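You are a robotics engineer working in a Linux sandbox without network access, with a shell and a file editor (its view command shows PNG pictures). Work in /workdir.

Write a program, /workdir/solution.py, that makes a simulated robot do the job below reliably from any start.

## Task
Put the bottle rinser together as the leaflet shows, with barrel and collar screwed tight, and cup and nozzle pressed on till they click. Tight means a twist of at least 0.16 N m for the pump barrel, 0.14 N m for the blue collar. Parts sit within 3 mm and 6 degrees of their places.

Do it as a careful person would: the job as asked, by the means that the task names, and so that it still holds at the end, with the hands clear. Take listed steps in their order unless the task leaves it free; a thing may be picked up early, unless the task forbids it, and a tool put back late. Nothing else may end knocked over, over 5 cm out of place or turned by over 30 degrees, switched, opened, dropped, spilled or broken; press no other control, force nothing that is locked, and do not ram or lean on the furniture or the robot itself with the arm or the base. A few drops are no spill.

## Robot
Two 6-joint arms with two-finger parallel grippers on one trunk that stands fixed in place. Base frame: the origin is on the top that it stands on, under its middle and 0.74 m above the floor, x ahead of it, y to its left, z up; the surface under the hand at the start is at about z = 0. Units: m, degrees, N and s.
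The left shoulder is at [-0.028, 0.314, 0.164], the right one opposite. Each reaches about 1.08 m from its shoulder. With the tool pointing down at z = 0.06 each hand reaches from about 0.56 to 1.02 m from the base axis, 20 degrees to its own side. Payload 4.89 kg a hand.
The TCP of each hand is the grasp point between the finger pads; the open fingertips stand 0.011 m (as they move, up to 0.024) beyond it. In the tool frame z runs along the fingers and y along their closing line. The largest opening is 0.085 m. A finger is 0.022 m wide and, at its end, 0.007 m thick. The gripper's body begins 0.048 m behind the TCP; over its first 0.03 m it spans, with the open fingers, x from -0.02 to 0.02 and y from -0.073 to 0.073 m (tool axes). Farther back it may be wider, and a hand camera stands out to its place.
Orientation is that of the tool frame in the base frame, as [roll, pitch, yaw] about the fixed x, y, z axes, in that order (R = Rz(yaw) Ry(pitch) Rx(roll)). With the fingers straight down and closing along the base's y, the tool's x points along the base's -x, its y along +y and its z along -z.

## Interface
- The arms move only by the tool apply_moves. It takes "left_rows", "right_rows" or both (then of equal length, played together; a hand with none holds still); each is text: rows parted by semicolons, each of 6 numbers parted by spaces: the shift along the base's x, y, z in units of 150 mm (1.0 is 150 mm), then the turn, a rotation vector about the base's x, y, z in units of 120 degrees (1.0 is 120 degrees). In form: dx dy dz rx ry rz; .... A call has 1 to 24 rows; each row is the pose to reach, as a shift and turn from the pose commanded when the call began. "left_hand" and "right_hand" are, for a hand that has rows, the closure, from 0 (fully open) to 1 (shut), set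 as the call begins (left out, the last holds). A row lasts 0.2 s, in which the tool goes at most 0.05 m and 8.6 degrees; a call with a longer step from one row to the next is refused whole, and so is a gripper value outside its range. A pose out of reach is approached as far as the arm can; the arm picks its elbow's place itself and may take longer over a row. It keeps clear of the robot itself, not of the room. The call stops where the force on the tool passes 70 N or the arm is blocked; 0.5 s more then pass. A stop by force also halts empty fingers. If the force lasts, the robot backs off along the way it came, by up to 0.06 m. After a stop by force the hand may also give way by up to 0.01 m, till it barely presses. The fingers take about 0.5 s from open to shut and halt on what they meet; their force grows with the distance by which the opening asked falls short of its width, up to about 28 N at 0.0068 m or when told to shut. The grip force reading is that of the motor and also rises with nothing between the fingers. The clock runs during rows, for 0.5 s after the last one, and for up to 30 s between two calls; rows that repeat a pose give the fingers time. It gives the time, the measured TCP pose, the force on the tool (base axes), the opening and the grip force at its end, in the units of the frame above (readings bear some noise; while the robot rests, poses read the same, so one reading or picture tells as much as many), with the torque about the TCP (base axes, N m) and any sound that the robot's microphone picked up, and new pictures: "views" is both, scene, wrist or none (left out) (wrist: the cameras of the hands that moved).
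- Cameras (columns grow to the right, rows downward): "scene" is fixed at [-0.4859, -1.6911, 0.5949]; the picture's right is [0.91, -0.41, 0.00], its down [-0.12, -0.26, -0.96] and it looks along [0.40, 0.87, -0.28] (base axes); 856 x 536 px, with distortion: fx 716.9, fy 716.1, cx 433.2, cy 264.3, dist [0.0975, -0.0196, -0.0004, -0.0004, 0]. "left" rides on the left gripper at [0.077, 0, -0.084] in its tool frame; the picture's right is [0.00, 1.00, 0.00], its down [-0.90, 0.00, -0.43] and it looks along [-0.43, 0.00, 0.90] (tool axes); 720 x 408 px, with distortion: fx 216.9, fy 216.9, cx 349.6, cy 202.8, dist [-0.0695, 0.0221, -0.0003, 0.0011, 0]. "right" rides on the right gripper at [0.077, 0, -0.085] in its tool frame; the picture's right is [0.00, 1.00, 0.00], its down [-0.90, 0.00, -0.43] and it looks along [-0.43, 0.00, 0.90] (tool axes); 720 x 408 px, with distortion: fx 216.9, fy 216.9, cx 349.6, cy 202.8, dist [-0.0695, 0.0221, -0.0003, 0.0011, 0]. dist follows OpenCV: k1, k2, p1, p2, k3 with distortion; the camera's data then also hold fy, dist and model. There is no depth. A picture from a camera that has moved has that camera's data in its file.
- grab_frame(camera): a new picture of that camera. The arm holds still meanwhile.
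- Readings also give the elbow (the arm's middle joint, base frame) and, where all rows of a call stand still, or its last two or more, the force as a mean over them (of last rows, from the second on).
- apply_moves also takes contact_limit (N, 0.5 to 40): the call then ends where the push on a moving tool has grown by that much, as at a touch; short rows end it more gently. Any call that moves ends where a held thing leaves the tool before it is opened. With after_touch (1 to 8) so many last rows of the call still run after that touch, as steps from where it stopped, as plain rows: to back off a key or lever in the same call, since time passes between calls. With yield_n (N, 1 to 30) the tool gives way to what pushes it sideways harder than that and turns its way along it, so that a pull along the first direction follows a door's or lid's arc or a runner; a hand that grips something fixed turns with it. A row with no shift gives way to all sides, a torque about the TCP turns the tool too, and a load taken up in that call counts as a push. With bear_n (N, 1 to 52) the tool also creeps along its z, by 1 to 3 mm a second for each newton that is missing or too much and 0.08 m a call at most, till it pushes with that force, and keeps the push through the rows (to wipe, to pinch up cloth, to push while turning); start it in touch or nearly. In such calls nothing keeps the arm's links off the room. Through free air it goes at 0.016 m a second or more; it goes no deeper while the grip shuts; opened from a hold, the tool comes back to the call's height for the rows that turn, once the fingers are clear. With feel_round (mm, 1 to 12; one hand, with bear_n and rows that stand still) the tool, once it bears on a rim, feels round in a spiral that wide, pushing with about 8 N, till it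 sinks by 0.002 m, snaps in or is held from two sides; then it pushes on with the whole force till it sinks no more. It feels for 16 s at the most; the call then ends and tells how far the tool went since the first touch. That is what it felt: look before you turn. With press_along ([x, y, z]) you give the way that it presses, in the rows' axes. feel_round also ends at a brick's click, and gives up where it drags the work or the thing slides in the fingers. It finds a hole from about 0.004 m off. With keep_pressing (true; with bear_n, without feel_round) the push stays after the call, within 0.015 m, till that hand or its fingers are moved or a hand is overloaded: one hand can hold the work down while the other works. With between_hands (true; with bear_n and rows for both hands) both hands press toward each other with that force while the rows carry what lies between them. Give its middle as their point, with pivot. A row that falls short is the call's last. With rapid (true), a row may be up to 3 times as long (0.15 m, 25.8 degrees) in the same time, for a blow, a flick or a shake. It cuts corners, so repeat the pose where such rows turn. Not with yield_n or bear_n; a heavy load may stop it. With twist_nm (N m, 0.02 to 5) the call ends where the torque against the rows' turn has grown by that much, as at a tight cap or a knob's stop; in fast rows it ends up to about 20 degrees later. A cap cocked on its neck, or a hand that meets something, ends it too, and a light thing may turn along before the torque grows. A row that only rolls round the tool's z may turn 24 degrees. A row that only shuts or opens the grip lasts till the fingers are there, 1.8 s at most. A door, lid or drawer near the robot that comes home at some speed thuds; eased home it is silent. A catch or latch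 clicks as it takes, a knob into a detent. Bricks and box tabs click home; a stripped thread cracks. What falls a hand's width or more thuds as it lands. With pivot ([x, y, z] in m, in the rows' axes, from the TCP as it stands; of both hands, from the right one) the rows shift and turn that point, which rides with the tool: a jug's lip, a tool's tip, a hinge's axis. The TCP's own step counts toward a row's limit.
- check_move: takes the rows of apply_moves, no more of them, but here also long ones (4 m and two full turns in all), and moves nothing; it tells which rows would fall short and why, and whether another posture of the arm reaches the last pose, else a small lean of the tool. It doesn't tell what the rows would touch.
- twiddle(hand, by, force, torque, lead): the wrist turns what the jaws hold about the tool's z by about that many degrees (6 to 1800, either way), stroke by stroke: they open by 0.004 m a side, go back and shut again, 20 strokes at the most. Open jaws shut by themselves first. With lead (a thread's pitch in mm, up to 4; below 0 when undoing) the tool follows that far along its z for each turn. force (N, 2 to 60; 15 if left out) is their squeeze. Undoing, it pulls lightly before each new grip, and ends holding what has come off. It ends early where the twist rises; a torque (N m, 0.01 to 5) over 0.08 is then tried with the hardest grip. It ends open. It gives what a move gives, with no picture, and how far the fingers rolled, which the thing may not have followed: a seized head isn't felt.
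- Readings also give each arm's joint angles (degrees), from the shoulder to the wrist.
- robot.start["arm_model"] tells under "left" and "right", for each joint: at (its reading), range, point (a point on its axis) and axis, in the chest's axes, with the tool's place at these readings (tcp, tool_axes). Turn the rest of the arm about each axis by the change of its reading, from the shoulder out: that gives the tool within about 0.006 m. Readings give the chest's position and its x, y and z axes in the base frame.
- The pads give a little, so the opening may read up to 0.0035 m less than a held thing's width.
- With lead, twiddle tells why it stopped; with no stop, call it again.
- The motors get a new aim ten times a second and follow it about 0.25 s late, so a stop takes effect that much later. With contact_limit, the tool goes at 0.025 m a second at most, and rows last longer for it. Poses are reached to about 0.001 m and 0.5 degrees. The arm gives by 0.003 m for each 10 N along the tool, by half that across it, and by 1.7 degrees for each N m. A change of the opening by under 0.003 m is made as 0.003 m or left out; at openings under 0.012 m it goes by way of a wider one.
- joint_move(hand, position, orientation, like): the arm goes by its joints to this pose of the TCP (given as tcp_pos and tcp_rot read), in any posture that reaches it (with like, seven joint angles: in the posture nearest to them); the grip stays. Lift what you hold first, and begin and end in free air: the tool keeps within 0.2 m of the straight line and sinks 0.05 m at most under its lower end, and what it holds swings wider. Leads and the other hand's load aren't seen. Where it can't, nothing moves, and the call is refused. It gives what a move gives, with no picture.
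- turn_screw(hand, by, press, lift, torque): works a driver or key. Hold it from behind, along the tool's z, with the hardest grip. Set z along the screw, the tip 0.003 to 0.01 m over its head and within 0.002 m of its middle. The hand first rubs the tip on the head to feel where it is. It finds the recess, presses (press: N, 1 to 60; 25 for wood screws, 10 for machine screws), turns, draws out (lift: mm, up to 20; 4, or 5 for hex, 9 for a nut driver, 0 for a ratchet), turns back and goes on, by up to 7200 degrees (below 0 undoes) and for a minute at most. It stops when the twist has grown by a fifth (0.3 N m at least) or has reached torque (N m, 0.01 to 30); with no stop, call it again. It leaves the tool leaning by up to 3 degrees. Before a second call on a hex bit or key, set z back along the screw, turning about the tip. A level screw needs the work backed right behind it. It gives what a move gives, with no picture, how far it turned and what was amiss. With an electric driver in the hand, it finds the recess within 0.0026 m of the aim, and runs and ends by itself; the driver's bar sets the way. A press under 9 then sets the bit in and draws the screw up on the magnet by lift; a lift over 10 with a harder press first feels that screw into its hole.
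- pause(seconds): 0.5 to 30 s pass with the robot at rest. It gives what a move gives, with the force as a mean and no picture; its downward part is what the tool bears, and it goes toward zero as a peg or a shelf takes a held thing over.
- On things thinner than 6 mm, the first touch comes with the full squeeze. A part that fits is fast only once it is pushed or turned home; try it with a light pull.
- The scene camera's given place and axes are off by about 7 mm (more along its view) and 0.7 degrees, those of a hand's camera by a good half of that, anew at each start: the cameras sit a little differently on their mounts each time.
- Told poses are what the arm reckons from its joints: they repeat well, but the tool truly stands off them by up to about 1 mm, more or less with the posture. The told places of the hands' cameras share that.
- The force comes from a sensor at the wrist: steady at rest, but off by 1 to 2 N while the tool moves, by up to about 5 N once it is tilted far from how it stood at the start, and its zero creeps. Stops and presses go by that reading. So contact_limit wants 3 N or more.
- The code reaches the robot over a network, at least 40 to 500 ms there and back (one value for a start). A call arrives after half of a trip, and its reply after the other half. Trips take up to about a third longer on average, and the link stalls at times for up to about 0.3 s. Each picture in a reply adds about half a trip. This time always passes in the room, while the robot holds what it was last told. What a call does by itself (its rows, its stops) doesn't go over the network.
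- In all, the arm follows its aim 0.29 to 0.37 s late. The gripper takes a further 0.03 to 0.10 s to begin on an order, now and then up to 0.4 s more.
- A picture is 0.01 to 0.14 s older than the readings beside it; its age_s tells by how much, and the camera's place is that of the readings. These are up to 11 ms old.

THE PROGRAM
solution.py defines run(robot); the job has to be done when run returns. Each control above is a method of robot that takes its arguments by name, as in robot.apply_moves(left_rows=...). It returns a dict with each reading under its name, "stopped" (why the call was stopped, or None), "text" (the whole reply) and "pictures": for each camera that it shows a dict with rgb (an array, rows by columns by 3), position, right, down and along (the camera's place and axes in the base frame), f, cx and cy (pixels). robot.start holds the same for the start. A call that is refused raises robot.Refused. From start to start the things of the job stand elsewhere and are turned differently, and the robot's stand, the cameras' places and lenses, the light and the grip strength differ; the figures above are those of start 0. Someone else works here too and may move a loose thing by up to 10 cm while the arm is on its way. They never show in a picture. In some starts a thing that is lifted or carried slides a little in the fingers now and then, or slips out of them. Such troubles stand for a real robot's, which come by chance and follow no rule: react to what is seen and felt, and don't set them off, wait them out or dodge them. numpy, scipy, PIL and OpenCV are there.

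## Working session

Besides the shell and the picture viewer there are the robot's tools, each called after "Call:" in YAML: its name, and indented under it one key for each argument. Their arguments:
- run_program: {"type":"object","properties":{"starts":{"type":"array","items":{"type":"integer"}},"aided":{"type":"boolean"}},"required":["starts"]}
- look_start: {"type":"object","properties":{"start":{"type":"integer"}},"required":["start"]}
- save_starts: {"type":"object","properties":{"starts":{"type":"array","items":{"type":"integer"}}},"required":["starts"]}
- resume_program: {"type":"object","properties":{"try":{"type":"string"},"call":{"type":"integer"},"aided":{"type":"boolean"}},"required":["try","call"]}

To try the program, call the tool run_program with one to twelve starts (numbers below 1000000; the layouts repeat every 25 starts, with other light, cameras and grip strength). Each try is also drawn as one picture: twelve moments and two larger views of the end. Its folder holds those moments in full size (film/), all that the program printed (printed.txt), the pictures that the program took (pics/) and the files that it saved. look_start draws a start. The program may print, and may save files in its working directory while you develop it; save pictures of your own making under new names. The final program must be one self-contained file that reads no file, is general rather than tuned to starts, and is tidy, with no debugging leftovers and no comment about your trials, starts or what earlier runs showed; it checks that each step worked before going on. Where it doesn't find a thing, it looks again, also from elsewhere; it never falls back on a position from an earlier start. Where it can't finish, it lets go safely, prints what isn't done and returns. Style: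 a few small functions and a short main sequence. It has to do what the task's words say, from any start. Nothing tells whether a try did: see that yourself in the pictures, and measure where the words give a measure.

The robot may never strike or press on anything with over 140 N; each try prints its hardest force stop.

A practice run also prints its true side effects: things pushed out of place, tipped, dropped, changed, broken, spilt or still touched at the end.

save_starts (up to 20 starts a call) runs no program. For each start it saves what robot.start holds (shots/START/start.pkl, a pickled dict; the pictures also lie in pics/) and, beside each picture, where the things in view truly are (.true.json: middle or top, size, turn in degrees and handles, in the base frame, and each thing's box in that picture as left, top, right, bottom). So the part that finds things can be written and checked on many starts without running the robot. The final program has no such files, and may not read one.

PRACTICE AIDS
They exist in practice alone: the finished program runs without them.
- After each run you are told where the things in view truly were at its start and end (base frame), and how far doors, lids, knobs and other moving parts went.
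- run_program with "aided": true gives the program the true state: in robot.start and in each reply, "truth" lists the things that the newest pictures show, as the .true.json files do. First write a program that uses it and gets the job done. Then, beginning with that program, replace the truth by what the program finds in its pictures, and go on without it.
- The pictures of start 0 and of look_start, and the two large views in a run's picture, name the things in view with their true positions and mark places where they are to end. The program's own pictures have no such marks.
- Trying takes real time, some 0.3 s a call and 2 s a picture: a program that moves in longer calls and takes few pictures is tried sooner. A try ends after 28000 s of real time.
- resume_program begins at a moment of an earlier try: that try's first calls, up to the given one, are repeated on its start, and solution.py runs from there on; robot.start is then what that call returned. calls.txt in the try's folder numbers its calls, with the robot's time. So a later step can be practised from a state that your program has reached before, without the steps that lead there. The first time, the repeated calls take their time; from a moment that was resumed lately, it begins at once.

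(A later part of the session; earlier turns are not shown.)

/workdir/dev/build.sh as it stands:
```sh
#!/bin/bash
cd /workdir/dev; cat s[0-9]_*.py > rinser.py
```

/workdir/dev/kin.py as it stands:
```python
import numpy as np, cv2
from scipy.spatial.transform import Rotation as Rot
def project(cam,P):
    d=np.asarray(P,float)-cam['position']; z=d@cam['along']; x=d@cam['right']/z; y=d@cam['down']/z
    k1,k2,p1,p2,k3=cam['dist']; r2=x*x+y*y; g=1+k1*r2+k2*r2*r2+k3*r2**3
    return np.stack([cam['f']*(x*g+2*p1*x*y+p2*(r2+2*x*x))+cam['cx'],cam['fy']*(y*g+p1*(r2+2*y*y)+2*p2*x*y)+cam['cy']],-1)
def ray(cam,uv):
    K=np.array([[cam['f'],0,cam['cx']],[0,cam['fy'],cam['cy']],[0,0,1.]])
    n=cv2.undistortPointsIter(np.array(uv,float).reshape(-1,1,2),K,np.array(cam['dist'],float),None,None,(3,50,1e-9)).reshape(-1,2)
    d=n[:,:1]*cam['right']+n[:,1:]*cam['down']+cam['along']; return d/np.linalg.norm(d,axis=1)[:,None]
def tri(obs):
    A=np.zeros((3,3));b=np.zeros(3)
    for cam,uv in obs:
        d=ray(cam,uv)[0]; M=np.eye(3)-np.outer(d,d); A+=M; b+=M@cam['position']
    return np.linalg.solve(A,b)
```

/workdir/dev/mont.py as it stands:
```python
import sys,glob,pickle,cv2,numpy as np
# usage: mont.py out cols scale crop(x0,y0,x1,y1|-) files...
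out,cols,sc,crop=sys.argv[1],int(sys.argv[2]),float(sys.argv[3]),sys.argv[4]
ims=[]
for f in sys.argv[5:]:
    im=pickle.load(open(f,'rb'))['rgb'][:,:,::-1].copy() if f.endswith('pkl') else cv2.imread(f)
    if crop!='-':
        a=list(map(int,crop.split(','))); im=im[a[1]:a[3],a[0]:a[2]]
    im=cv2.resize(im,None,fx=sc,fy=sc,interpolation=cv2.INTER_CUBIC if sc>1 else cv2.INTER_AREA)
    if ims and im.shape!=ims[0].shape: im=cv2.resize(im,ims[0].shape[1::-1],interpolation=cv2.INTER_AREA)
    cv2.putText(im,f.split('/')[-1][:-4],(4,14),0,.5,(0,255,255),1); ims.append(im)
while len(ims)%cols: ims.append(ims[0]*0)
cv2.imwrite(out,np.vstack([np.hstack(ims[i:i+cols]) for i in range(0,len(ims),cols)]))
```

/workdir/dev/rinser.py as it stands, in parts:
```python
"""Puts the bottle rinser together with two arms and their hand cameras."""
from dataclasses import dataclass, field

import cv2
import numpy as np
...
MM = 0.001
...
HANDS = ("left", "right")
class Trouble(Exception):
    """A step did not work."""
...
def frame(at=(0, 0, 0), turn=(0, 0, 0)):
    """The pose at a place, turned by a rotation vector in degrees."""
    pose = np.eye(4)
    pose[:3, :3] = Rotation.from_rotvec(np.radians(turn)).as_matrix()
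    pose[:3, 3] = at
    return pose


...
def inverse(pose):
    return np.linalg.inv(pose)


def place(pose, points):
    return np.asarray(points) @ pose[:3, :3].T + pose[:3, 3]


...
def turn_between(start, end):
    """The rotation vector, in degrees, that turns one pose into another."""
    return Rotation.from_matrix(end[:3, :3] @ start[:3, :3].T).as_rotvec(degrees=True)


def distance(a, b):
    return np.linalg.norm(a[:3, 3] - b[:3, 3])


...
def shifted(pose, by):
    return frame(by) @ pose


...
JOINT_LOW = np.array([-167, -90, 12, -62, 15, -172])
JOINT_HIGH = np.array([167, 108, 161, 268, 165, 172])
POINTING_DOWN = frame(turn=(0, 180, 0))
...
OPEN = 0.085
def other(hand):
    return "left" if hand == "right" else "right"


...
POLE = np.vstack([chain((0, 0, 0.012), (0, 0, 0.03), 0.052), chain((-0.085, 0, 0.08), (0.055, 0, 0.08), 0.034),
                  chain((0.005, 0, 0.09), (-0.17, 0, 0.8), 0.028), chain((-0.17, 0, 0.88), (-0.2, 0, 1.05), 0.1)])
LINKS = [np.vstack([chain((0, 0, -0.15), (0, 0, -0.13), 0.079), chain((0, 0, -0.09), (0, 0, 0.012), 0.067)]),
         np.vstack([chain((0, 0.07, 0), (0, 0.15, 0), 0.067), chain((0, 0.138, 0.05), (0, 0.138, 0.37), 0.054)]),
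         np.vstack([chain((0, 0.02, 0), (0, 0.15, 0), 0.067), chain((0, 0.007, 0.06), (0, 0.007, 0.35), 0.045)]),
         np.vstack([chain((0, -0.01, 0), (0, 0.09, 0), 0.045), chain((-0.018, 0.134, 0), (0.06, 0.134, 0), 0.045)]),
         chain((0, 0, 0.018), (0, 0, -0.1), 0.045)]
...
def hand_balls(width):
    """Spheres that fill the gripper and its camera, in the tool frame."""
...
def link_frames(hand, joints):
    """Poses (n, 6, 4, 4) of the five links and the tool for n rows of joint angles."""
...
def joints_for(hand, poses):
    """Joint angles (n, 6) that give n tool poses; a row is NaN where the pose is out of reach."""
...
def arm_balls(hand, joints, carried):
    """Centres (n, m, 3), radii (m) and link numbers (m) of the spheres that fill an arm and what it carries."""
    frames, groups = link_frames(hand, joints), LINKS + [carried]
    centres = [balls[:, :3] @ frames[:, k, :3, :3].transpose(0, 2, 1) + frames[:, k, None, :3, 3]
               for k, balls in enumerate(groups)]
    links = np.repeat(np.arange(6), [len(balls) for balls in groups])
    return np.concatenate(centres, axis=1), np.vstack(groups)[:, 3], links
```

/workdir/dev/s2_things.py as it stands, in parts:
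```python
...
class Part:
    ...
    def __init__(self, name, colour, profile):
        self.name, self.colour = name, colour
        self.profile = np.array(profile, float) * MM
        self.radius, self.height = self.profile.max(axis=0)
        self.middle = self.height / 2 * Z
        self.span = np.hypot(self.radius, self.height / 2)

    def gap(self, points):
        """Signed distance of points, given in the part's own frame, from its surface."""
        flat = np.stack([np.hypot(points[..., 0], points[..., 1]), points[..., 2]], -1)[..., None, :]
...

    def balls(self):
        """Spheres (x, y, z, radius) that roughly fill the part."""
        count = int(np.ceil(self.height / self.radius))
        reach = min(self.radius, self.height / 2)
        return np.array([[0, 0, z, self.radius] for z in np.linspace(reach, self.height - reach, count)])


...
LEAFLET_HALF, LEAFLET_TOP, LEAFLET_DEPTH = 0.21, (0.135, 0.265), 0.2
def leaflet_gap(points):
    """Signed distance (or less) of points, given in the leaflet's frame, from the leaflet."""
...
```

View /tmp/b.png

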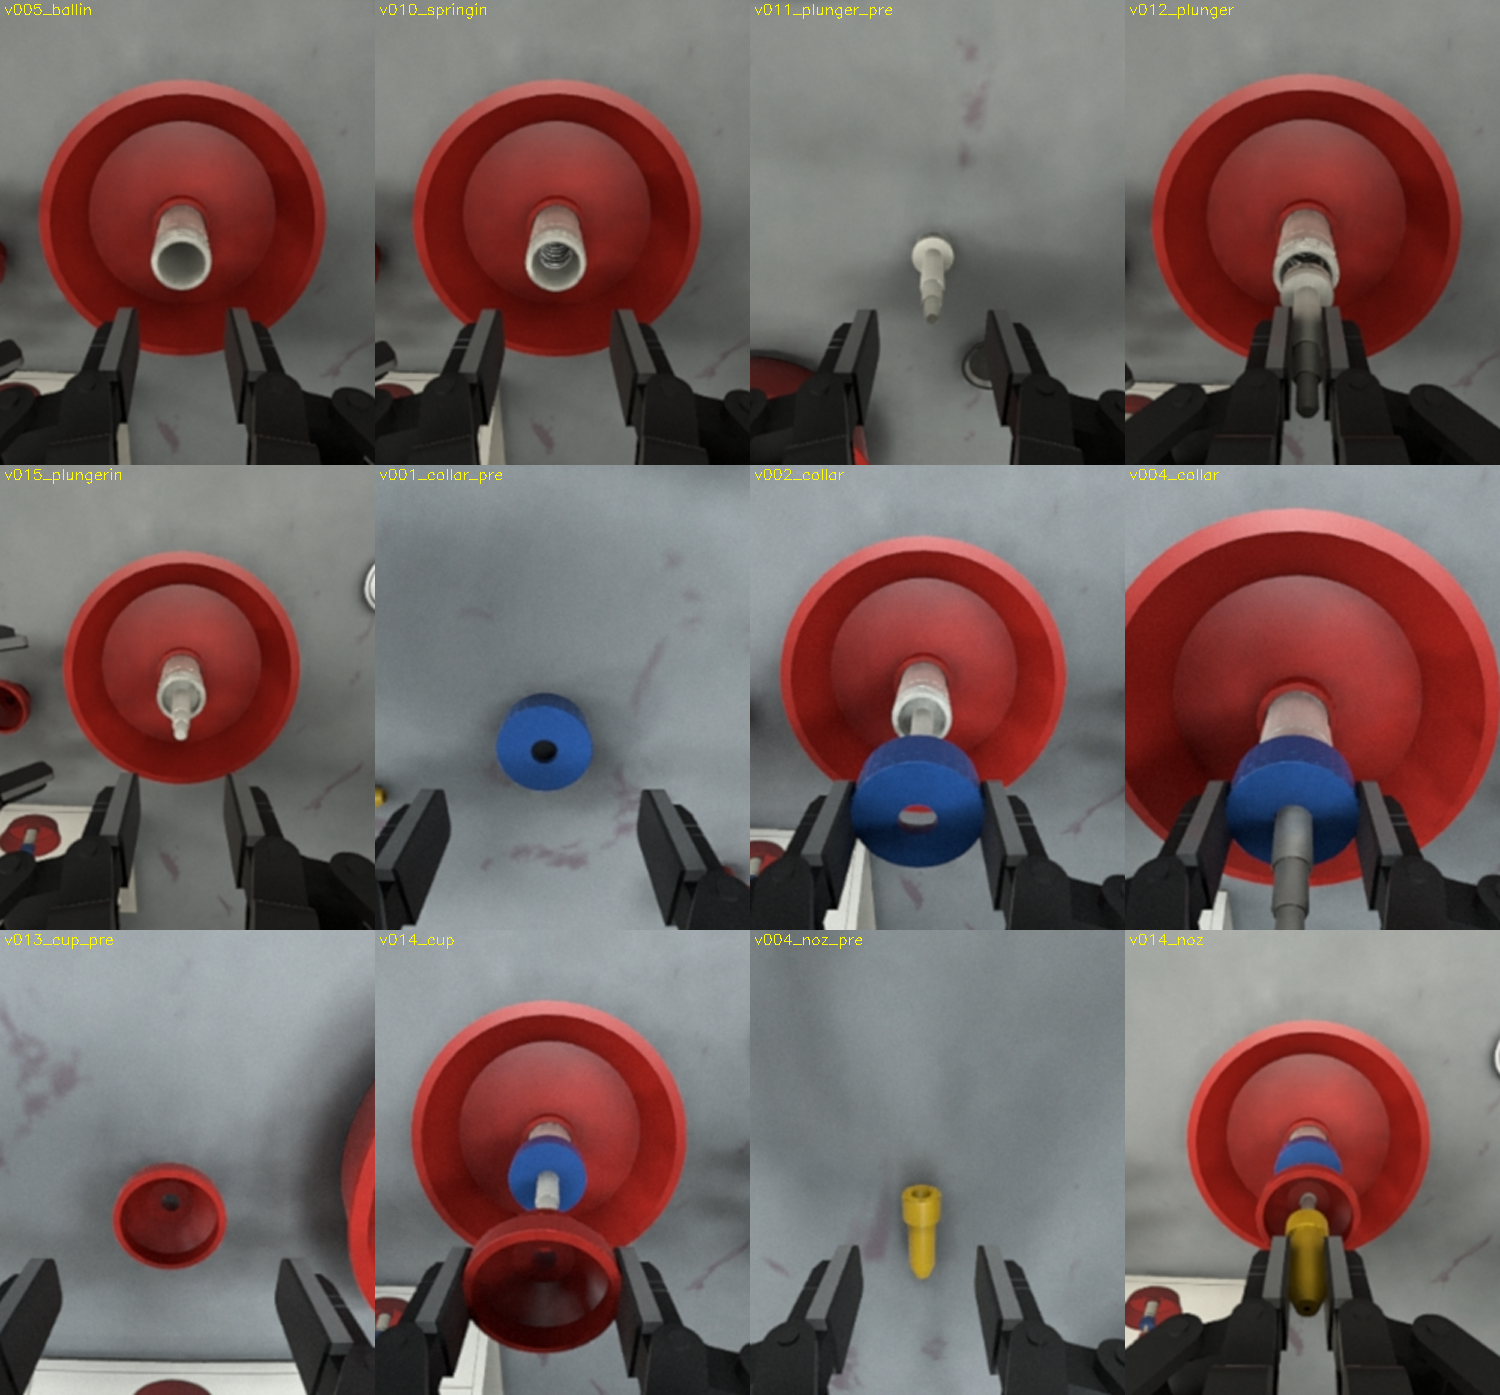

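```bash
cd /workdir/dev
cat > s4_motion.py <<'E'


# ---------------------------------------------------------------- moving without touching anything

ROOM_LOW, ROOM_HIGH = np.array([-0.42, -0.9, -1]), np.array([0.76, 0.9, 1.1])
TABLE_HALF, NEIGHBOUR_TOP = 0.68, 0.32
SWEEP = np.radians([0.85, 0.85, 0.6, 0.3, 0.27, 0.11])  # metres that a degree of each joint moves the hand
PARKED = np.array([[swing, -15, 55, 40, 90, 0] for swing in (-45, -90, 0, -135, 45, -165)], float)


class Rig:
    """The robot, its newest readings, and what is known of the things around it."""

    def __init__(self, robot):
        self.robot, self.reading = robot, robot.start
        self.things, self.held, self.mounts, self.fitted = {}, {}, {}, []
        self.leaflet = None
        self.chance = np.random.default_rng(0)

    def tool(self, hand):
        pose = frame(self.reading[f"{hand}_tcp_pos"])
        pose[:3, :3] = Rotation.from_euler("xyz", self.reading[f"{hand}_tcp_rot"], degrees=True).as_matrix()
        return pose

    def joints(self, hand):
        return np.delete(self.reading[f"{hand}_joint angles"], 2)

    def width(self, hand):
        return min(self.reading[f"{hand}_width"], OPEN)

    def carried(self, hand):
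        """Spheres, in the tool frame, of a hand and what it holds."""
        balls = hand_balls(self.width(hand))
        if hand not in self.held:
            return balls
        part, in_hand = self.held[hand]
        return np.vstack([balls, np.column_stack([place(in_hand, part.balls[:, :3]), part.balls[:, 3]])])

    def body(self, hand, joints=None):
        """Spheres (x, y, z, radius) of an arm, in the base frame."""
        centres, radii, _ = arm_balls(hand, self.joints(hand) if joints is None else joints, self.carried(hand))
        return np.column_stack([centres[0], radii])


def ball_gaps(centres, radii, balls):
    """The gap between each of the spheres (n, m) and the nearest of some others."""
    gaps = cdist(centres.reshape(-1, 3), balls[:, :3]) - balls[:, 3]
    return gaps.min(axis=1).reshape(centres.shape[:2]) - radii


def room_gaps(rig, centres, radii, skip, floor):
    """The gap between each sphere and the table, the room, the leaflet and the things."""
    gaps = np.minimum(centres - ROOM_LOW, ROOM_HIGH - centres).min(-1)
    gaps = np.minimum(gaps, np.maximum(TABLE_HALF - np.abs(centres[..., 1]), centres[..., 2] - NEIGHBOUR_TOP))
    if rig.leaflet is None:
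        unseen = np.maximum(0.27 - centres[..., 0], centres[..., 2] - LEAFLET_TOP[1])
        gaps = np.minimum(gaps, unseen)
    else:
        gaps = np.minimum(gaps, leaflet_gap(place(inverse(rig.leaflet), centres)))
    for part, pose in rig.things.items():
        local = place(inverse(pose), centres)
        near = np.linalg.norm(local - part.middle, axis=-1) < part.span + radii + 0.04
        if part not in skip and near.any():
            gaps[near] = np.minimum(gaps[near], part.gap(local[near]))
    return np.minimum(gaps - radii, floor * (centres[..., 2] - radii))


def clearance(rig, hand, joints, carried, skip=(), floor=1.0, fellow=None):
    """For each row of joints, the least gap between the arm and anything else; -1 where out of reach.

    The gap to the table counts `floor` times; of the other arm only the foot counts unless `fellow` is given.
    """
    joints = np.atleast_2d(joints)
    if fellow is None:
        fellow = rig.body(other(hand))[:len(LINKS[0])]
    least = np.full(len(joints), -1.0)
    valid = np.flatnonzero(~np.isnan(joints).any(axis=1))
    for rows in np.array_split(valid, len(valid) // 100 + 1) if len(valid) else ():
        centres, radii, links = arm_balls(hand, joints[rows], carried)
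        moving = links > 0
        gaps = np.minimum(room_gaps(rig, centres[:, moving], radii[moving], skip, floor),
                          ball_gaps(centres[:, moving], radii[moving], np.vstack([POLE, fellow]))).min(axis=1)
        for link, first in ((0, 2), (1, 3), (2, 5)):
            a, b = links == link, links >= first
            apart = np.linalg.norm(centres[:, a, None] - centres[:, None, b], axis=-1)
            gaps = np.minimum(gaps, (apart - radii[a, None] - radii[b]).min(axis=(1, 2)))
        least[rows] = gaps
    return least


def stride(a, b):
    return np.linalg.norm((a - b) * SWEEP, axis=-1)


def explore(start, goal, free, chance):
    """Joint waypoints from start to goal, found by growing two random trees toward each other."""
    trees = [[[start]], [[goal]]]
    for turn in range(1500):
        target, ways = chance.uniform(JOINT_LOW, JOINT_HIGH), {}
        for side, reach in ((turn % 2, 0.25), (1 - turn % 2, np.inf)):
            way = trees[side][np.argmin(stride(np.array([way[-1] for way in trees[side]]), target))]
            target = way[-1] + (target - way[-1]) * min(1, reach / (stride(way[-1], target) + 1e-9))
            if not free(way[-1], target):
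                break
            ways[side] = way + [target]
            trees[side].append(ways[side])
        else:
            return ways[0] + ways[1][-2::-1]
    return None


def shorten(way, free):
    """The way without the waypoints that it does not need."""
    way = [joints for a, b in zip(way, way[1:]) for joints in np.linspace(a, b, 4)[:-1]] + [way[-1]]
    kept, at = [way[0]], 0
    while at < len(way) - 1:
        at = next(to for to in range(len(way) - 1, at, -1) if to == at + 1 or free(way[at], way[to]))
        kept.append(way[at])
    return kept


def route(rig, hand, goal):
    """Joint waypoints to the goal that keep well off everything, and more so the farther from their ends."""
    ends = np.array([rig.joints(hand), goal])
    gaps = partial(clearance, rig, hand, carried=rig.carried(hand), floor=0.27, fellow=rig.body(other(hand)))
    at_ends = gaps(ends)
    for margin in (0.025, 0.012, 0.005):
        def free(a, b):
            joints = np.linspace(a, b, int(stride(a, b) / 0.015) + 2)
            eased = at_ends - 2 * MM + 3 * margin * stride(joints[:, None], ends)
            return (gaps(joints) >= np.minimum(margin, eased.min(axis=1))).all()

        for rise in (0, 0.05, 0.1, 0.2, 0.3):
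            over = joints_for(hand, shifted(link_frames(hand, ends)[:, -1], rise * Z))
            way = [ends[0], *over, goal] if rise else list(ends)
            if not np.isnan(way).any() and all(map(free, way, way[1:])):
                return way
        way = explore(*ends, free, rig.chance)
        if way:
            return shorten(way, free)
    raise Trouble(f"the {hand} arm finds no free way")


def play(rig, hand, poses, **options):
    """Moves the tool through the poses, one a row; returns why it was stopped, or None."""
    for first in range(0, len(poses), 24):
        now = rig.tool(hand)
        rows = [np.r_[(pose - now)[:3, 3] / 0.15, turn_between(now, pose) / 120] for pose in poses[first:first + 24]]
        text = "; ".join(" ".join(f"{value:.6f}" for value in row) for row in rows)
        rig.reading = rig.robot.apply_moves(**{f"{hand}_rows": text}, **options)
        if rig.reading["stopped"]:
            break
    return rig.reading["stopped"]


def line(start, end, step=0.01):
    """Poses along a straight move, without its start."""
    turn = turn_between(start, end)
    count = int(max(distance(start, end) / step, np.linalg.norm(turn) / 6)) + 1
    poses = np.array([frame(turn=turn * share) @ start for share in np.arange(1, count + 1) / count])
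    poses[:, :3, 3] = np.linspace(start[:3, 3], end[:3, 3], count + 1)[1:]
    return poses


def glide(rig, hand, end, step=0.02, **options):
    """Moves the tool straight to a pose and lets it settle; returns why it was stopped, or None."""
    return play(rig, hand, [*line(rig.tool(hand), end, step), end], **options)


def rows_along(hand, a, b):
    """Tool poses, no farther apart than a row may be, from one set of joint angles to another."""
    joints = np.linspace(a, b, 60)
    poses = link_frames(hand, joints)[:, -1]
    cost = [max(distance(p, q) / 0.04, np.linalg.norm(turn_between(p, q)) / 7.5, np.abs(b - a).max() / 59 / 9)
            for p, q in zip(poses, poses[1:])]
    spent = np.cumsum([0, *cost])
    shares = np.interp(np.linspace(0, spent[-1], int(spent[-1]) + 2)[1:], spent, np.linspace(0, 1, 60))
    return link_frames(hand, a + shares[:, None] * (b - a))[:, -1]


def travel(rig, hand, goal):
    """Takes an arm through free air to the goal's joint angles."""
    if stride(rig.joints(hand), goal) < 0.003:
        return
    way, poses = route(rig, hand, goal), []
    for a, b in zip(way, way[1:]):
        poses += list(rows_along(hand, a, b))
        poses.append(poses[-1])
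    stopped = play(rig, hand, poses)
    if stopped or stride(rig.joints(hand), goal) > 0.03:
        raise Trouble(f"the {hand} arm did not arrive: {stopped}")


def make_room(rig, hand, joints):
    """Parks the other arm where it is out of the way of these postures."""
    idle = other(hand)
    centres, radii, _ = arm_balls(hand, np.atleast_2d(joints), hand_balls(OPEN))
    apart = np.array([ball_gaps(centres, radii, rig.body(idle, park)[len(LINKS[0]):]).min() for park in PARKED])
    score = np.minimum(apart, 0.1) - 0.01 * stride(PARKED, rig.joints(idle))
    score[clearance(rig, idle, PARKED, rig.carried(idle), fellow=rig.body(hand)) < 0.01] -= 1
    travel(rig, idle, PARKED[np.argmax(score)])


def set_width(rig, hand, width):
    play(rig, hand, [rig.tool(hand)], **{f"{hand}_hand": float(np.clip(1 - width / OPEN, 0, 1))})
E
python3 - <<'E'
import re
p='/workdir/dev/s1_geometry.py'; s=open(p).read()
s=s.replace("from dataclasses import dataclass, field\n","from dataclasses import dataclass\nfrom functools import partial\n")
open(p,'w').write(s)
p='/workdir/dev/s2_things.py'; s=open(p).read()
a=s.index("    def balls(self):"); b=s.index("BASIN = ")
s=s[:a].rstrip()+"\n\n\n"+s[b:]
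s=s.replace("""        self.span = np.hypot(self.radius, self.height / 2)
""","""        self.span = np.hypot(self.radius, self.height / 2)
        reach = min(self.radius, self.height / 2)
        self.balls = np.array([[0, 0, z, self.radius] for z in np.linspace(reach, self.height - reach, 5)])
""")
open(p,'w').write(s)
E
cat > rec.py <<'E'
"""Development only: wraps the robot, keeps every picture with readings and truth."""
import pickle, numpy as np, time
class Recorder:
    def __init__(s, robot, verbose=True):
        s._r=robot; s.start=robot.start; s.last=robot.start; s.truth={}; s.n=0; s.tag=''; s.calls=0; s.verbose=verbose
        s._note(robot.start,'start')
    def _note(s,d,name):
        if 'left_tcp_pos' in d: s.last=d
        t=d.get('truth'); fresh={}
        if t:
            for th in (t['things'] if isinstance(t,dict) else t): fresh.setdefault(th['name'],th)
            s.truth.update(fresh)
        for cam,p in (d.get('pictures') or {}).items():
            if cam=='scene': continue
            rec=dict(p); rec.update(cam=cam,truth=dict(s.truth),fresh=fresh,tag=s.tag,call=s.calls,
                read={k:v for k,v in s.last.items() if k not in('pictures','truth','arm_model')})
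            s.n+=1; pickle.dump(rec,open(f'v{s.n:03d}_{cam[0]}_{s.tag}.pkl','wb'))
        return d
    def __getattr__(s,name):
        f=getattr(s._r,name)
        if name=='Refused' or not callable(f): return f
        def call(**kw):
            s.calls+=1
            d=f(**kw)
            if s.verbose and name!='grab_frame':
                opts={k:v for k,v in kw.items() if not k.endswith('_rows')}
                h='left' if 'left_rows' in kw else 'right'
                if (opts or d.get('stopped')) and 'left_tcp_pos' in d:
                    heard=[l for l in d['text'].split('\n') if 'heard' in l or 'felt' in l or 'feel' in l]
                    print(f"      #{s.calls} t={d['t']} {h[0]} {opts} pos={d[h+'_tcp_pos']} rot={d[h+'_tcp_rot']} F={d[h+'_wrist_force']} T={d[h+'_ft_torque']} w={d[h+'_width']} {heard or ''} {(d.get('stopped') or '')[:100]}")
                elif 'heard' in d['text']:
                    print(f"      #{s.calls} t={d['t']}",[l for l in d['text'].split('\n') if 'heard' in l])
            return s._note(d,name)
        return call
E
./build.sh; python3 - <<'E'
import sys,pickle,time; sys.path.insert(0,'/workdir/dev')
from rinser import *
class R: pass
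for s in range(25):
    r=R(); r.start=pickle.load(open(f'/workdir/shots/{s}/start.pkl','rb')); rig=Rig(r)
    print(s,[np.round(rig.tool(h)[:3,3],2).tolist() for h in HANDS],[np.round(rig.joints(h)).tolist() for h in HANDS],[round(clearance(rig,h,rig.joints(h),rig.carried(h),fellow=rig.body(other(h)))[0],3) for h in HANDS])
t=time.time(); print(clearance(rig,'right',PARKED,hand_balls(OPEN))); print(link_frames('right',PARKED)[:,-1,:3,3]); 
t=time.time(); clearance(rig,'right',np.tile(PARKED,(100,1)),hand_balls(OPEN),fellow=rig.body('left')); print(time.time()-t)
E
```

```text
0 [[0.47, -0.09, 0.27], [0.39, -0.57, 0.34]] [[40.0, 20.0, 76.0, 97.0, 90.0, 40.0], [-46.0, -21.0, 108.0, 88.0, 90.0, -46.0]] [np.float64(-0.002), np.float64(0.035)]
1 [[0.53, 0.19, 0.34], [0.52, -0.22, 0.35]] [[11.0, 2.0, 89.0, 90.0, 90.0, 11.0], [8.0, -1.0, 90.0, 89.0, 90.0, 8.0]] [np.float64(0.066), np.float64(0.079)]
2 [[0.56, 0.3, 0.29], [0.55, -0.13, 0.25]] [[-2.0, 1.0, 97.0, 98.0, 90.0, -2.0], [17.0, 10.0, 94.0, 104.0, 90.0, 17.0]] [np.float64(0.013), np.float64(-0.026)]
3 [[0.56, 0.06, 0.32], [0.51, -0.42, 0.34]] [[23.0, 14.0, 78.0, 92.0, 90.0, 23.0], [-17.0, -9.0, 99.0, 90.0, 90.0, -17.0]] [np.float64(0.045), np.float64(0.068)]
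4 [[0.56, 0.04, 0.32], [0.46, -0.38, 0.31]] [[25.0, 17.0, 74.0, 91.0, 90.0, 25.0], [-14.0, -16.0, 109.0, 93.0, 90.0, -14.0]] [np.float64(0.049), np.float64(0.035)]
5 [[0.54, 0.47, 0.34], [0.47, 0.01, 0.29]] [[-22.0, -4.0, 95.0, 91.0, 90.0, -22.0], [33.0, 13.0, 84.0, 97.0, 90.0, 33.0]] [np.float64(0.062), np.float64(0.012)]
6 [[0.47, 0.31, 0.35], [0.59, -0.16, 0.32]] [[-3.0, -12.0, 101.0, 89.0, 90.0, -3.0], [13.0, 12.0, 81.0, 93.0, 90.0, 13.0]] [np.float64(0.071), np.float64(0.044)]
7 [[0.48, 0.45, 0.25], [0.56, -0.06, 0.29]] [[-22.0, -11.0, 114.0, 104.0, 90.0, -22.0], [23.0, 15.0, 82.0, 96.0, 90.0, 23.0]] [np.float64(-0.029), np.float64(0.014)]
8 [[0.56, -0.01, 0.33], [0.31, -0.79, 0.27]] [[29.0, 21.0, 67.0, 88.0, 90.0, 29.0], [-73.0, -8.0, 108.0, 100.0, 90.0, -73.0]] [np.float64(0.055), np.float64(-0.06)]
9 [[0.38, -0.07, 0.29], [0.52, -0.59, 0.3]] [[43.0, 11.0, 86.0, 96.0, 90.0, 43.0], [-36.0, -2.0, 98.0, 96.0, 90.0, -36.0]] [np.float64(0.019), np.float64(0.013)]
10 [[0.54, 0.6, 0.29], [0.47, -0.02, 0.29]] [[-35.0, 1.0, 97.0, 98.0, 90.0, -35.0], [31.0, 10.0, 87.0, 98.0, 90.0, 31.0]] [np.float64(0.003), np.float64(0.013)]
11 [[0.56, -0.03, 0.32], [0.48, -0.6, 0.26]] [[30.0, 23.0, 67.0, 90.0, 90.0, 30.0], [-41.0, -6.0, 109.0, 103.0, 90.0, -41.0]] [np.float64(0.039), np.float64(-0.018)]
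12 [[0.62, 0.07, 0.29], [0.48, -0.42, 0.26]] [[21.0, 22.0, 72.0, 94.0, 90.0, 21.0], [-19.0, -12.0, 114.0, 102.0, 90.0, -19.0]] [np.float64(0.015), np.float64(-0.019)]
13 [[0.6, 0.41, 0.33], [0.55, -0.12, 0.29]] [[-13.0, 5.0, 88.0, 92.0, 90.0, -13.0], [18.0, 9.0, 88.0, 97.0, 90.0, 18.0]] [np.float64(0.053), np.float64(0.018)]
14 [[0.51, 0.34, 0.27], [0.55, -0.1, 0.31]] [[-7.0, -7.0, 108.0, 101.0, 90.0, -7.0], [20.0, 11.0, 84.0, 95.0, 90.0, 20.0]] [np.float64(-0.004), np.float64(0.032)]
15 [[0.56, -0.01, 0.3], [0.53, -0.46, 0.28]] [[29.0, 22.0, 71.0, 92.0, 90.0, 29.0], [-21.0, -5.0, 104.0, 99.0, 90.0, -21.0]] [np.float64(0.026), np.float64(0.008)]
16 [[0.54, 0.16, 0.35], [0.57, -0.28, 0.32]] [[15.0, 5.0, 84.0, 89.0, 90.0, 15.0], [1.0, 3.0, 91.0, 94.0, 90.0, 1.0]] [np.float64(0.077), np.float64(0.046)]
17 [[0.55, 0.09, 0.27], [0.57, -0.3, 0.29]] [[20.0, 12.0, 88.0, 100.0, 90.0, 20.0], [-1.0, 2.0, 96.0, 98.0, 90.0, -1.0]] [np.float64(-0.009), np.float64(0.017)]
18 [[0.48, 0.02, 0.3], [0.51, -0.52, 0.31]] [[30.0, 10.0, 87.0, 97.0, 90.0, 30.0], [-29.0, -7.0, 102.0, 95.0, 90.0, -29.0]] [np.float64(0.021), np.float64(0.035)]
19 [[0.56, 0.08, 0.3], [0.55, -0.55, 0.25]] [[22.0, 13.0, 82.0, 95.0, 90.0, 22.0], [-30.0, 2.0, 102.0, 104.0, 90.0, -30.0]] [np.float64(0.027), np.float64(-0.025)]
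20 [[0.57, 0.2, 0.35], [0.53, -0.17, 0.34]] [[10.0, 7.0, 82.0, 89.0, 90.0, 10.0], [13.0, 3.0, 88.0, 91.0, 90.0, 13.0]] [np.float64(0.072), np.float64(0.062)]
21 [[0.6, -0.01, 0.3], [0.47, -0.51, 0.26]] [[28.0, 26.0, 65.0, 91.0, 90.0, 28.0], [-32.0, -12.0, 114.0, 102.0, 90.0, -32.0]] [np.float64(0.022), np.float64(-0.016)]
22 [[0.61, 0.08, 0.29], [0.61, -0.41, 0.3]] [[20.0, 19.0, 75.0, 94.0, 90.0, 20.0], [-13.0, 6.0, 90.0, 96.0, 90.0, -13.0]] [np.float64(0.019), np.float64(0.027)]
23 [[0.56, 0.5, 0.28], [0.47, -0.04, 0.35]] [[-24.0, -0.0, 100.0, 100.0, 90.0, -24.0], [29.0, 7.0, 82.0, 89.0, 90.0, 29.0]] [np.float64(0.006), np.float64(0.074)]
24 [[0.58, 0.14, 0.25], [0.55, -0.27, 0.33]] [[15.0, 12.0, 90.0, 103.0, 90.0, 15.0], [2.0, 1.0, 92.0, 93.0, 90.0, 2.0]] [np.float64(-0.025), np.float64(0.051)]
[ 0.03693398 -0.007       0.097       0.0273071   0.097       0.04811113]
[[ 0.32585422 -0.49634961  0.6328079 ]
 [ 0.194      -0.66197465  0.6328079 ]
 [ 0.30197465 -0.286       0.6328079 ]
 [-0.01634961 -0.68585422  0.6328079 ]
 [ 0.13634961 -0.15414578  0.6328079 ]
 [-0.13904781 -0.61206171  0.6328079 ]]
0.10561990737915039
```

```bash
cd /workdir/dev; python3 - <<'E'
p='/workdir/dev/s4_motion.py'; s=open(p).read()
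s=s.replace("""        unseen = np.maximum(0.27 - centres[..., 0], centres[..., 2] - LEAFLET_TOP[1])
        gaps = np.minimum(gaps, unseen)
""","""        gaps = np.minimum(gaps, np.maximum(0.25 + centres[..., 2] / 2 - centres[..., 0], centres[..., 2] - LEAFLET_TOP[1]))
""")
open(p,'w').write(s)
E
./build.sh; cat > /tmp/cover.py <<'E'
import sys,pickle,time; sys.path.insert(0,'/workdir/dev')
from rinser import *
import kin
class R: pass
r=R(); r.start=pickle.load(open(f'/workdir/shots/1/start.pkl','rb')); rig=Rig(r)
pic=r.start['pictures']['right']; T=rig.tool('right')
C=np.eye(4); C[:3,:3]=np.column_stack([pic['right'],pic['down'],pic['along']]); C[:3,3]=pic['position']; M=inverse(T)@C
G=np.array([[x,y,0.02] for x in np.arange(-.12,.71,.02) for y in np.arange(-.64,.1,.02)])
G=G[(np.hypot(G[:,0]-.06,G[:,1]+.42)>.095)&(np.hypot(G[:,0],G[:,1])>.07)]
def vis(T,q):
    C=T@M; cam=dict(pic,position=C[:3,3],right=C[:3,0],down=C[:3,1],along=C[:3,2])
    uv=kin.project(cam,G); d=G-C[:3,3]; dep=d@C[:3,2]; L=np.linalg.norm(d,axis=1); u=d/L[:,None]
    ok=(uv[:,0]>15)&(uv[:,0]<705)&(uv[:,1]>10)&(uv[:,1]<398)&(dep>0.1)&(dep<.6)&(-u[:,2]>.62)
    B=np.vstack([rig.body('right',q),POLE,rig.body('left',PARKED[0])]); o=B[:,:3]-C[:3,3]
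    B=B[np.linalg.norm(o,axis=1)>B[:,3]+.004]; o=B[:,:3]-C[:3,3]
    t=u@o.T; m=((o*o).sum(1)-t*t<(B[:,3]*1.05)**2)&(t>0)&(t<L[:,None])
    return ok&~m.any(1)
cands=[]
for x in np.arange(-.25,.66,.05):
  for y in np.arange(-.7,0.01,.05):
    for yaw in range(-180,180,30):
        T=frame((x,y,.38),(0,0,yaw))@POINTING_DOWN; q=joints_for('right',T)
        c=clearance(rig,'right',q,hand_balls(OPEN),fellow=rig.body('left',PARKED[0]))[0]
        if c>.03: cands.append(((round(x,2),round(y,2),yaw),q[0],vis(T,q[0])))
print(len(cands),len(G))
cnt=np.zeros(len(G)); last=PARKED[0]
for k in range(8):
    w=np.where(cnt==0,1,np.where(cnt==1,.35,.03))
    b=max(cands,key=lambda c:(c[2]*w).sum()-.08*abs(c[1][5])); cnt+=b[2]
    print(b[0],np.round(b[1]),b[2].sum(),'unseen',(cnt==0).sum(),'once',(cnt==1).sum())
E
python3 /tmp/cover.py
```

```text
2322 1448
(np.float64(0.4), np.float64(-0.2), -120) [ 14. -15.  98.  83.  90. 134.] 1069 unseen 379 once 1069
(np.float64(0.4), np.float64(-0.4), 150) [ -20.  -24.  104.   80.   90. -170.] 1023 unseen 118 once 568
(np.float64(0.3), np.float64(-0.05), -90) [ 39.  -9.  94.  84.  90. 129.] 948 unseen 72 once 290
(np.float64(0.25), np.float64(-0.65), 90) [ -77.  -30.  107.   77.   90. -167.] 597 unseen 14 once 112
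(np.float64(-0.25), np.float64(-0.45), 150) [160. -28. 106.  78.  90.  10.] 280 unseen 1 once 33
(np.float64(0.25), np.float64(-0.2), 30) [ 22. -32. 107.  76.  90.  -8.] 1025 unseen 1 once 29
(np.float64(0.35), np.float64(-0.3), 0) [ -3. -28. 106.  78.  90.  -3.] 1027 unseen 1 once 28
(np.float64(0.35), np.float64(-0.3), 0) [ -3. -28. 106.  78.  90.  -3.] 1027 unseen 1 once 28
```

```bash
cd /workdir; cat > solution.py <<'E'
import sys
sys.path.insert(0,'/workdir/dev')
from rinser import *
from rec import Recorder
VIEWS=[(0.47,-0.25,0),(0.3,-0.05,-90),(0.4,-0.45,-120),(0.25,-0.65,90),(-0.25,-0.45,150)]
def run(robot):
    robot=Recorder(robot); rig=Rig(robot)
    for h in HANDS:
        T=rig.tool(h); T[2,3]=0.38; print(glide(rig,h,T,0.04))
    for h in HANDS:
        qs=[joints_for('right',frame((x,y,.38),(0,0,a))@POINTING_DOWN)[0] for x,y,a in VIEWS]
        for k,q in enumerate(qs):
            try:
                make_room(rig,h,q); travel(rig,h,q)
            except Trouble as e: print('TROUBLE',e); continue
            print(h,k,rig.reading['t'],np.round(rig.joints(h)-q,1))
            robot.tag=f'survey{k}'; robot.grab_frame(camera=h)
E
```

```text
(no output)
```

Call:
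run_program:
  starts: [0,8,17,19]
  aided: true

```text
start 0: the program ran to its end; ended at 68 s after 32 calls; force stops 0; side effects: none; picture: runs/011_start0/film.png
truly, at the start (base frame, m): rinser basin middle [0.049, -0.182, 0.026], turned -106.0 degrees; pump spring middle [0.275, -0.22, 0.03], turned -16.0 degrees; pump plunger middle [0.096, 0.022, 0.041], turned 71.0 degrees; pump barrel middle [0.173, 0.241, 0.017], turned 110.0 degrees; blue collar middle [0.26, -0.553, 0.01], turned -150.0 degrees; neck cup middle [0.221, -0.348, 0.018], turned 131.0 degrees; spray nozzle middle [-0.054, -0.462, 0.008], turned 70.0 degrees; leaflet middle [0.432, -0.289, 0.133], turned -93.0 degrees
truly, at the end (base frame, m): rinser basin middle [0.049, -0.182, 0.026], turned -106.0 degrees; valve ball middle [0.146, 0.007, 0.008], turned 70.0 degrees; pump spring middle [0.275, -0.22, 0.03], turned -16.0 degrees; pump plunger middle [0.096, 0.022, 0.041], turned 71.0 degrees; pump barrel middle [0.173, 0.241, 0.017], turned 110.0 degrees; blue collar middle [0.26, -0.553, 0.01], turned -150.0 degrees; neck cup middle [0.221, -0.348, 0.018], turned 131.0 degrees; spray nozzle middle [-0.054, -0.462, 0.008], turned 70.0 degrees
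None
None
left 0 7.9 [-0.   0.1 -0.1  0.1 -0.1 -0. ]
left 1 11.8 [ 0.2 -0.  -0.1 -0.   0.2  0.2]
left 2 15.0 [ 0.1  0.2 -0.2 -0.2 -0.   0.1]
left 3 22.7 [ 0.1  0.  -0.1  0.1  0.   0.4]
left 4 32.2 [-0.1 -0.1  0.  -0.1 -0.3 -0.4]
right 0 39.8 [-0.   0.1 -0.2 -0.2  0.   0.3]
right 1 44.8 [-0.   0.3 -0.3 -0.4 -0.1 -0. ]
right 2 49.1 [-0.  -0.4  0.3  0.5 -0.  -0.1]
right 3 57.8 [-0.2  0.1 -0.2 -0.2 -0.1 -0.3]
right 4 68.4 [-0.3 -0.1  0.  -0.1 -0.3 -0.1]

start 8: the program ran to its end; ended at 70 s after 30 calls; force stops 0; side effects: none; picture: runs/011_start8/film.png
truly, at the start (base frame, m): rinser basin middle [0.385, -0.115, 0.026], turned -93.0 degrees; valve ball middle [0.374, 0.027, 0.008], turned -94.0 degrees; pump spring middle [0.279, 0.051, 0.03], turned -156.0 degrees; pump plunger middle [0.249, -0.08, 0.041], turned 7.0 degrees; pump barrel middle [0.269, -0.298, 0.017], turned 177.0 degrees; blue collar middle [0.384, -0.368, 0.01], turned 142.0 degrees; neck cup middle [0.31, -0.544, 0.018], turned -125.0 degrees; spray nozzle middle [0.392, -0.293, 0.008], turned 21.0 degrees; hopper middle [0.25, -1.065, 0.044], turned -92.0 degrees
truly, at the end (base frame, m): rinser basin middle [0.385, -0.115, 0.026], turned -93.0 degrees; valve ball middle [0.374, 0.027, 0.008], turned -94.0 degrees; pump spring middle [0.279, 0.051, 0.03], turned -156.0 degrees; pump plunger middle [0.249, -0.08, 0.041], turned 7.0 degrees; pump barrel middle [0.269, -0.298, 0.017], turned 177.0 degrees; blue collar middle [0.384, -0.368, 0.01], turned 142.0 degrees; neck cup middle [0.31, -0.544, 0.018], turned -125.0 degrees; spray nozzle middle [0.392, -0.293, 0.008], turned 21.0 degrees
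None
None
left 0 8.9 [-0.  -0.  -0.1  0.  -0.1 -0. ]
left 1 14.0 [ 0.1 -0.   0.  -0.   0.2  0.2]
left 2 17.4 [-0.   0.1 -0.1 -0.3 -0.1 -0. ]
left 3 25.1 [-0.5 -0.2  0.  -0.  -0.3 -0.5]
left 4 34.8 [-0.1 -0.3  0.2  0.3  0.   0.2]
right 0 43.7 [-0.2 -0.   0.   0.  -0.4 -0.1]
right 1 48.8 [ 0.1  0.3 -0.2 -0.3  0.1  0.2]
right 2 52.1 [-0.1 -0.2  0.1  0.2 -0.1 -0.5]
right 3 59.9 [-0.1 -0.2  0.1  0.2 -0.1 -0.2]
right 4 69.5 [-0.3 -0.1  0.  -0.2 -0.3  0.1]

start 17: the program ran to its end; ended at 64 s after 28 calls; force stops 0; side effects: none; picture: runs/011_start17/film.png
truly, at the start (base frame, m): rinser basin middle [0.204, 0.011, 0.026], turned 83.0 degrees; valve ball middle [-0.048, 0.079, 0.008], turned -95.0 degrees; pump spring middle [0.235, -0.14, 0.03], turned 121.0 degrees; pump plunger middle [0.112, 0.157, 0.041], turned -28.0 degrees; pump barrel middle [0.247, 0.197, 0.017], turned 114.0 degrees; blue collar middle [0.134, -0.148, 0.01], turned -178.0 degrees; neck cup middle [0.229, -0.282, 0.018], turned 172.0 degrees; leaflet middle [0.423, -0.274, 0.133], turned -90.0 degrees
truly, at the end (base frame, m): rinser basin middle [0.204, 0.011, 0.026], turned 83.0 degrees; valve ball middle [-0.048, 0.079, 0.008], turned -95.0 degrees; pump spring middle [0.235, -0.14, 0.03], turned 121.0 degrees; pump plunger middle [0.112, 0.157, 0.041], turned -28.0 degrees; pump barrel middle [0.247, 0.197, 0.017], turned 114.0 degrees; blue collar middle [0.134, -0.148, 0.01], turned -178.0 degrees; neck cup middle [0.229, -0.282, 0.018], turned 172.0 degrees; spray nozzle middle [0.094, -0.28, 0.008], turned -68.0 degrees
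None
None
left 0 8.0 [-0.   0.1 -0.1  0.  -0.1 -0. ]
left 1 11.8 [-0.1  0.2 -0.2 -0.3 -0.1 -0.3]
left 2 15.1 [-0.2 -0.2  0.1  0.1 -0.2 -0.1]
left 3 22.6 [ 0.  -0.1  0.  -0.   0.1 -0.1]
left 4 32.1 [-0.1 -0.2  0.1  0.2 -0.2 -0. ]
right 0 39.1 [ 0.1 -0.   0.   0.   0.   0.1]
right 1 42.9 [ 0.1  0.1 -0.1  0.1  0.1 -0. ]
right 2 46.2 [-0.   0.1 -0.2 -0.3 -0.1 -0. ]
right 3 53.9 [-0.5  0.1 -0.2 -0.5 -0.4 -0.2]
right 4 63.6 [ 0.1 -0.1  0.1  0.3  0.1  0.2]

start 19: the program ran to its end; ended at 67 s after 29 calls; force stops 0; side effects: none; picture: runs/011_start19/film.png
truly, at the start (base frame, m): rinser basin middle [0.095, -0.164, 0.026], turned -88.0 degrees; valve ball middle [0.273, 0.158, 0.008], turned -98.0 degrees; pump spring middle [0.228, 0.243, 0.03], turned -138.0 degrees; pump plunger middle [0.196, 0.073, 0.041], turned -72.0 degrees; pump barrel middle [0.315, 0.0, 0.017], turned 7.0 degrees; blue collar middle [0.329, -0.149, 0.01], turned -121.0 degrees; neck cup middle [0.294, -0.235, 0.018], turned 52.0 degrees; leaflet middle [0.51, -0.262, 0.133], turned -98.0 degrees
truly, at the end (base frame, m): rinser basin middle [0.095, -0.164, 0.026], turned -88.0 degrees; valve ball middle [0.273, 0.158, 0.008], turned -98.0 degrees; pump spring middle [0.228, 0.243, 0.03], turned -138.0 degrees; pump plunger middle [0.196, 0.073, 0.041], turned -72.0 degrees; pump barrel middle [0.315, 0.0, 0.017], turned 7.0 degrees; blue collar middle [0.329, -0.149, 0.01], turned -121.0 degrees; neck cup middle [0.294, -0.235, 0.018], turned 52.0 degrees; spray nozzle middle [0.201, -0.365, 0.008], turned -45.0 degrees
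None
None
left 0 8.0 [-0.  -0.1  0.1  0.1 -0.1 -0. ]
left 1 13.2 [ 0.1  0.1 -0.1 -0.1  0.1 -0. ]
left 2 16.6 [-0.2 -0.1  0.1  0.2 -0.2 -0.3]
left 3 24.3 [-0.5 -0.4  0.2 -0.  -0.4 -0.1]
left 4 33.9 [-0.  -0.1  0.1  0.2  0.   0.1]
right 0 41.7 [-0.1  0.2 -0.3 -0.4 -0.2  0.2]
right 1 45.6 [-0.   0.1 -0.1 -0.2 -0.  -0.1]
right 2 49.0 [-0.1 -0.1  0.1 -0.  -0.1 -0. ]
right 3 56.8 [ 0.   0.   0.   0.1  0.  -0.2]
right 4 66.5 [0.2 0.  0.  0.1 0.2 0.5]
```

```bash
cd /workdir; python3 dev/mont.py /tmp/a.png 3 0.85 - runs/011_start0/v*survey*.pkl runs/011_start19/v*r_survey[0-4].pkl
```

```text
(no output)
```

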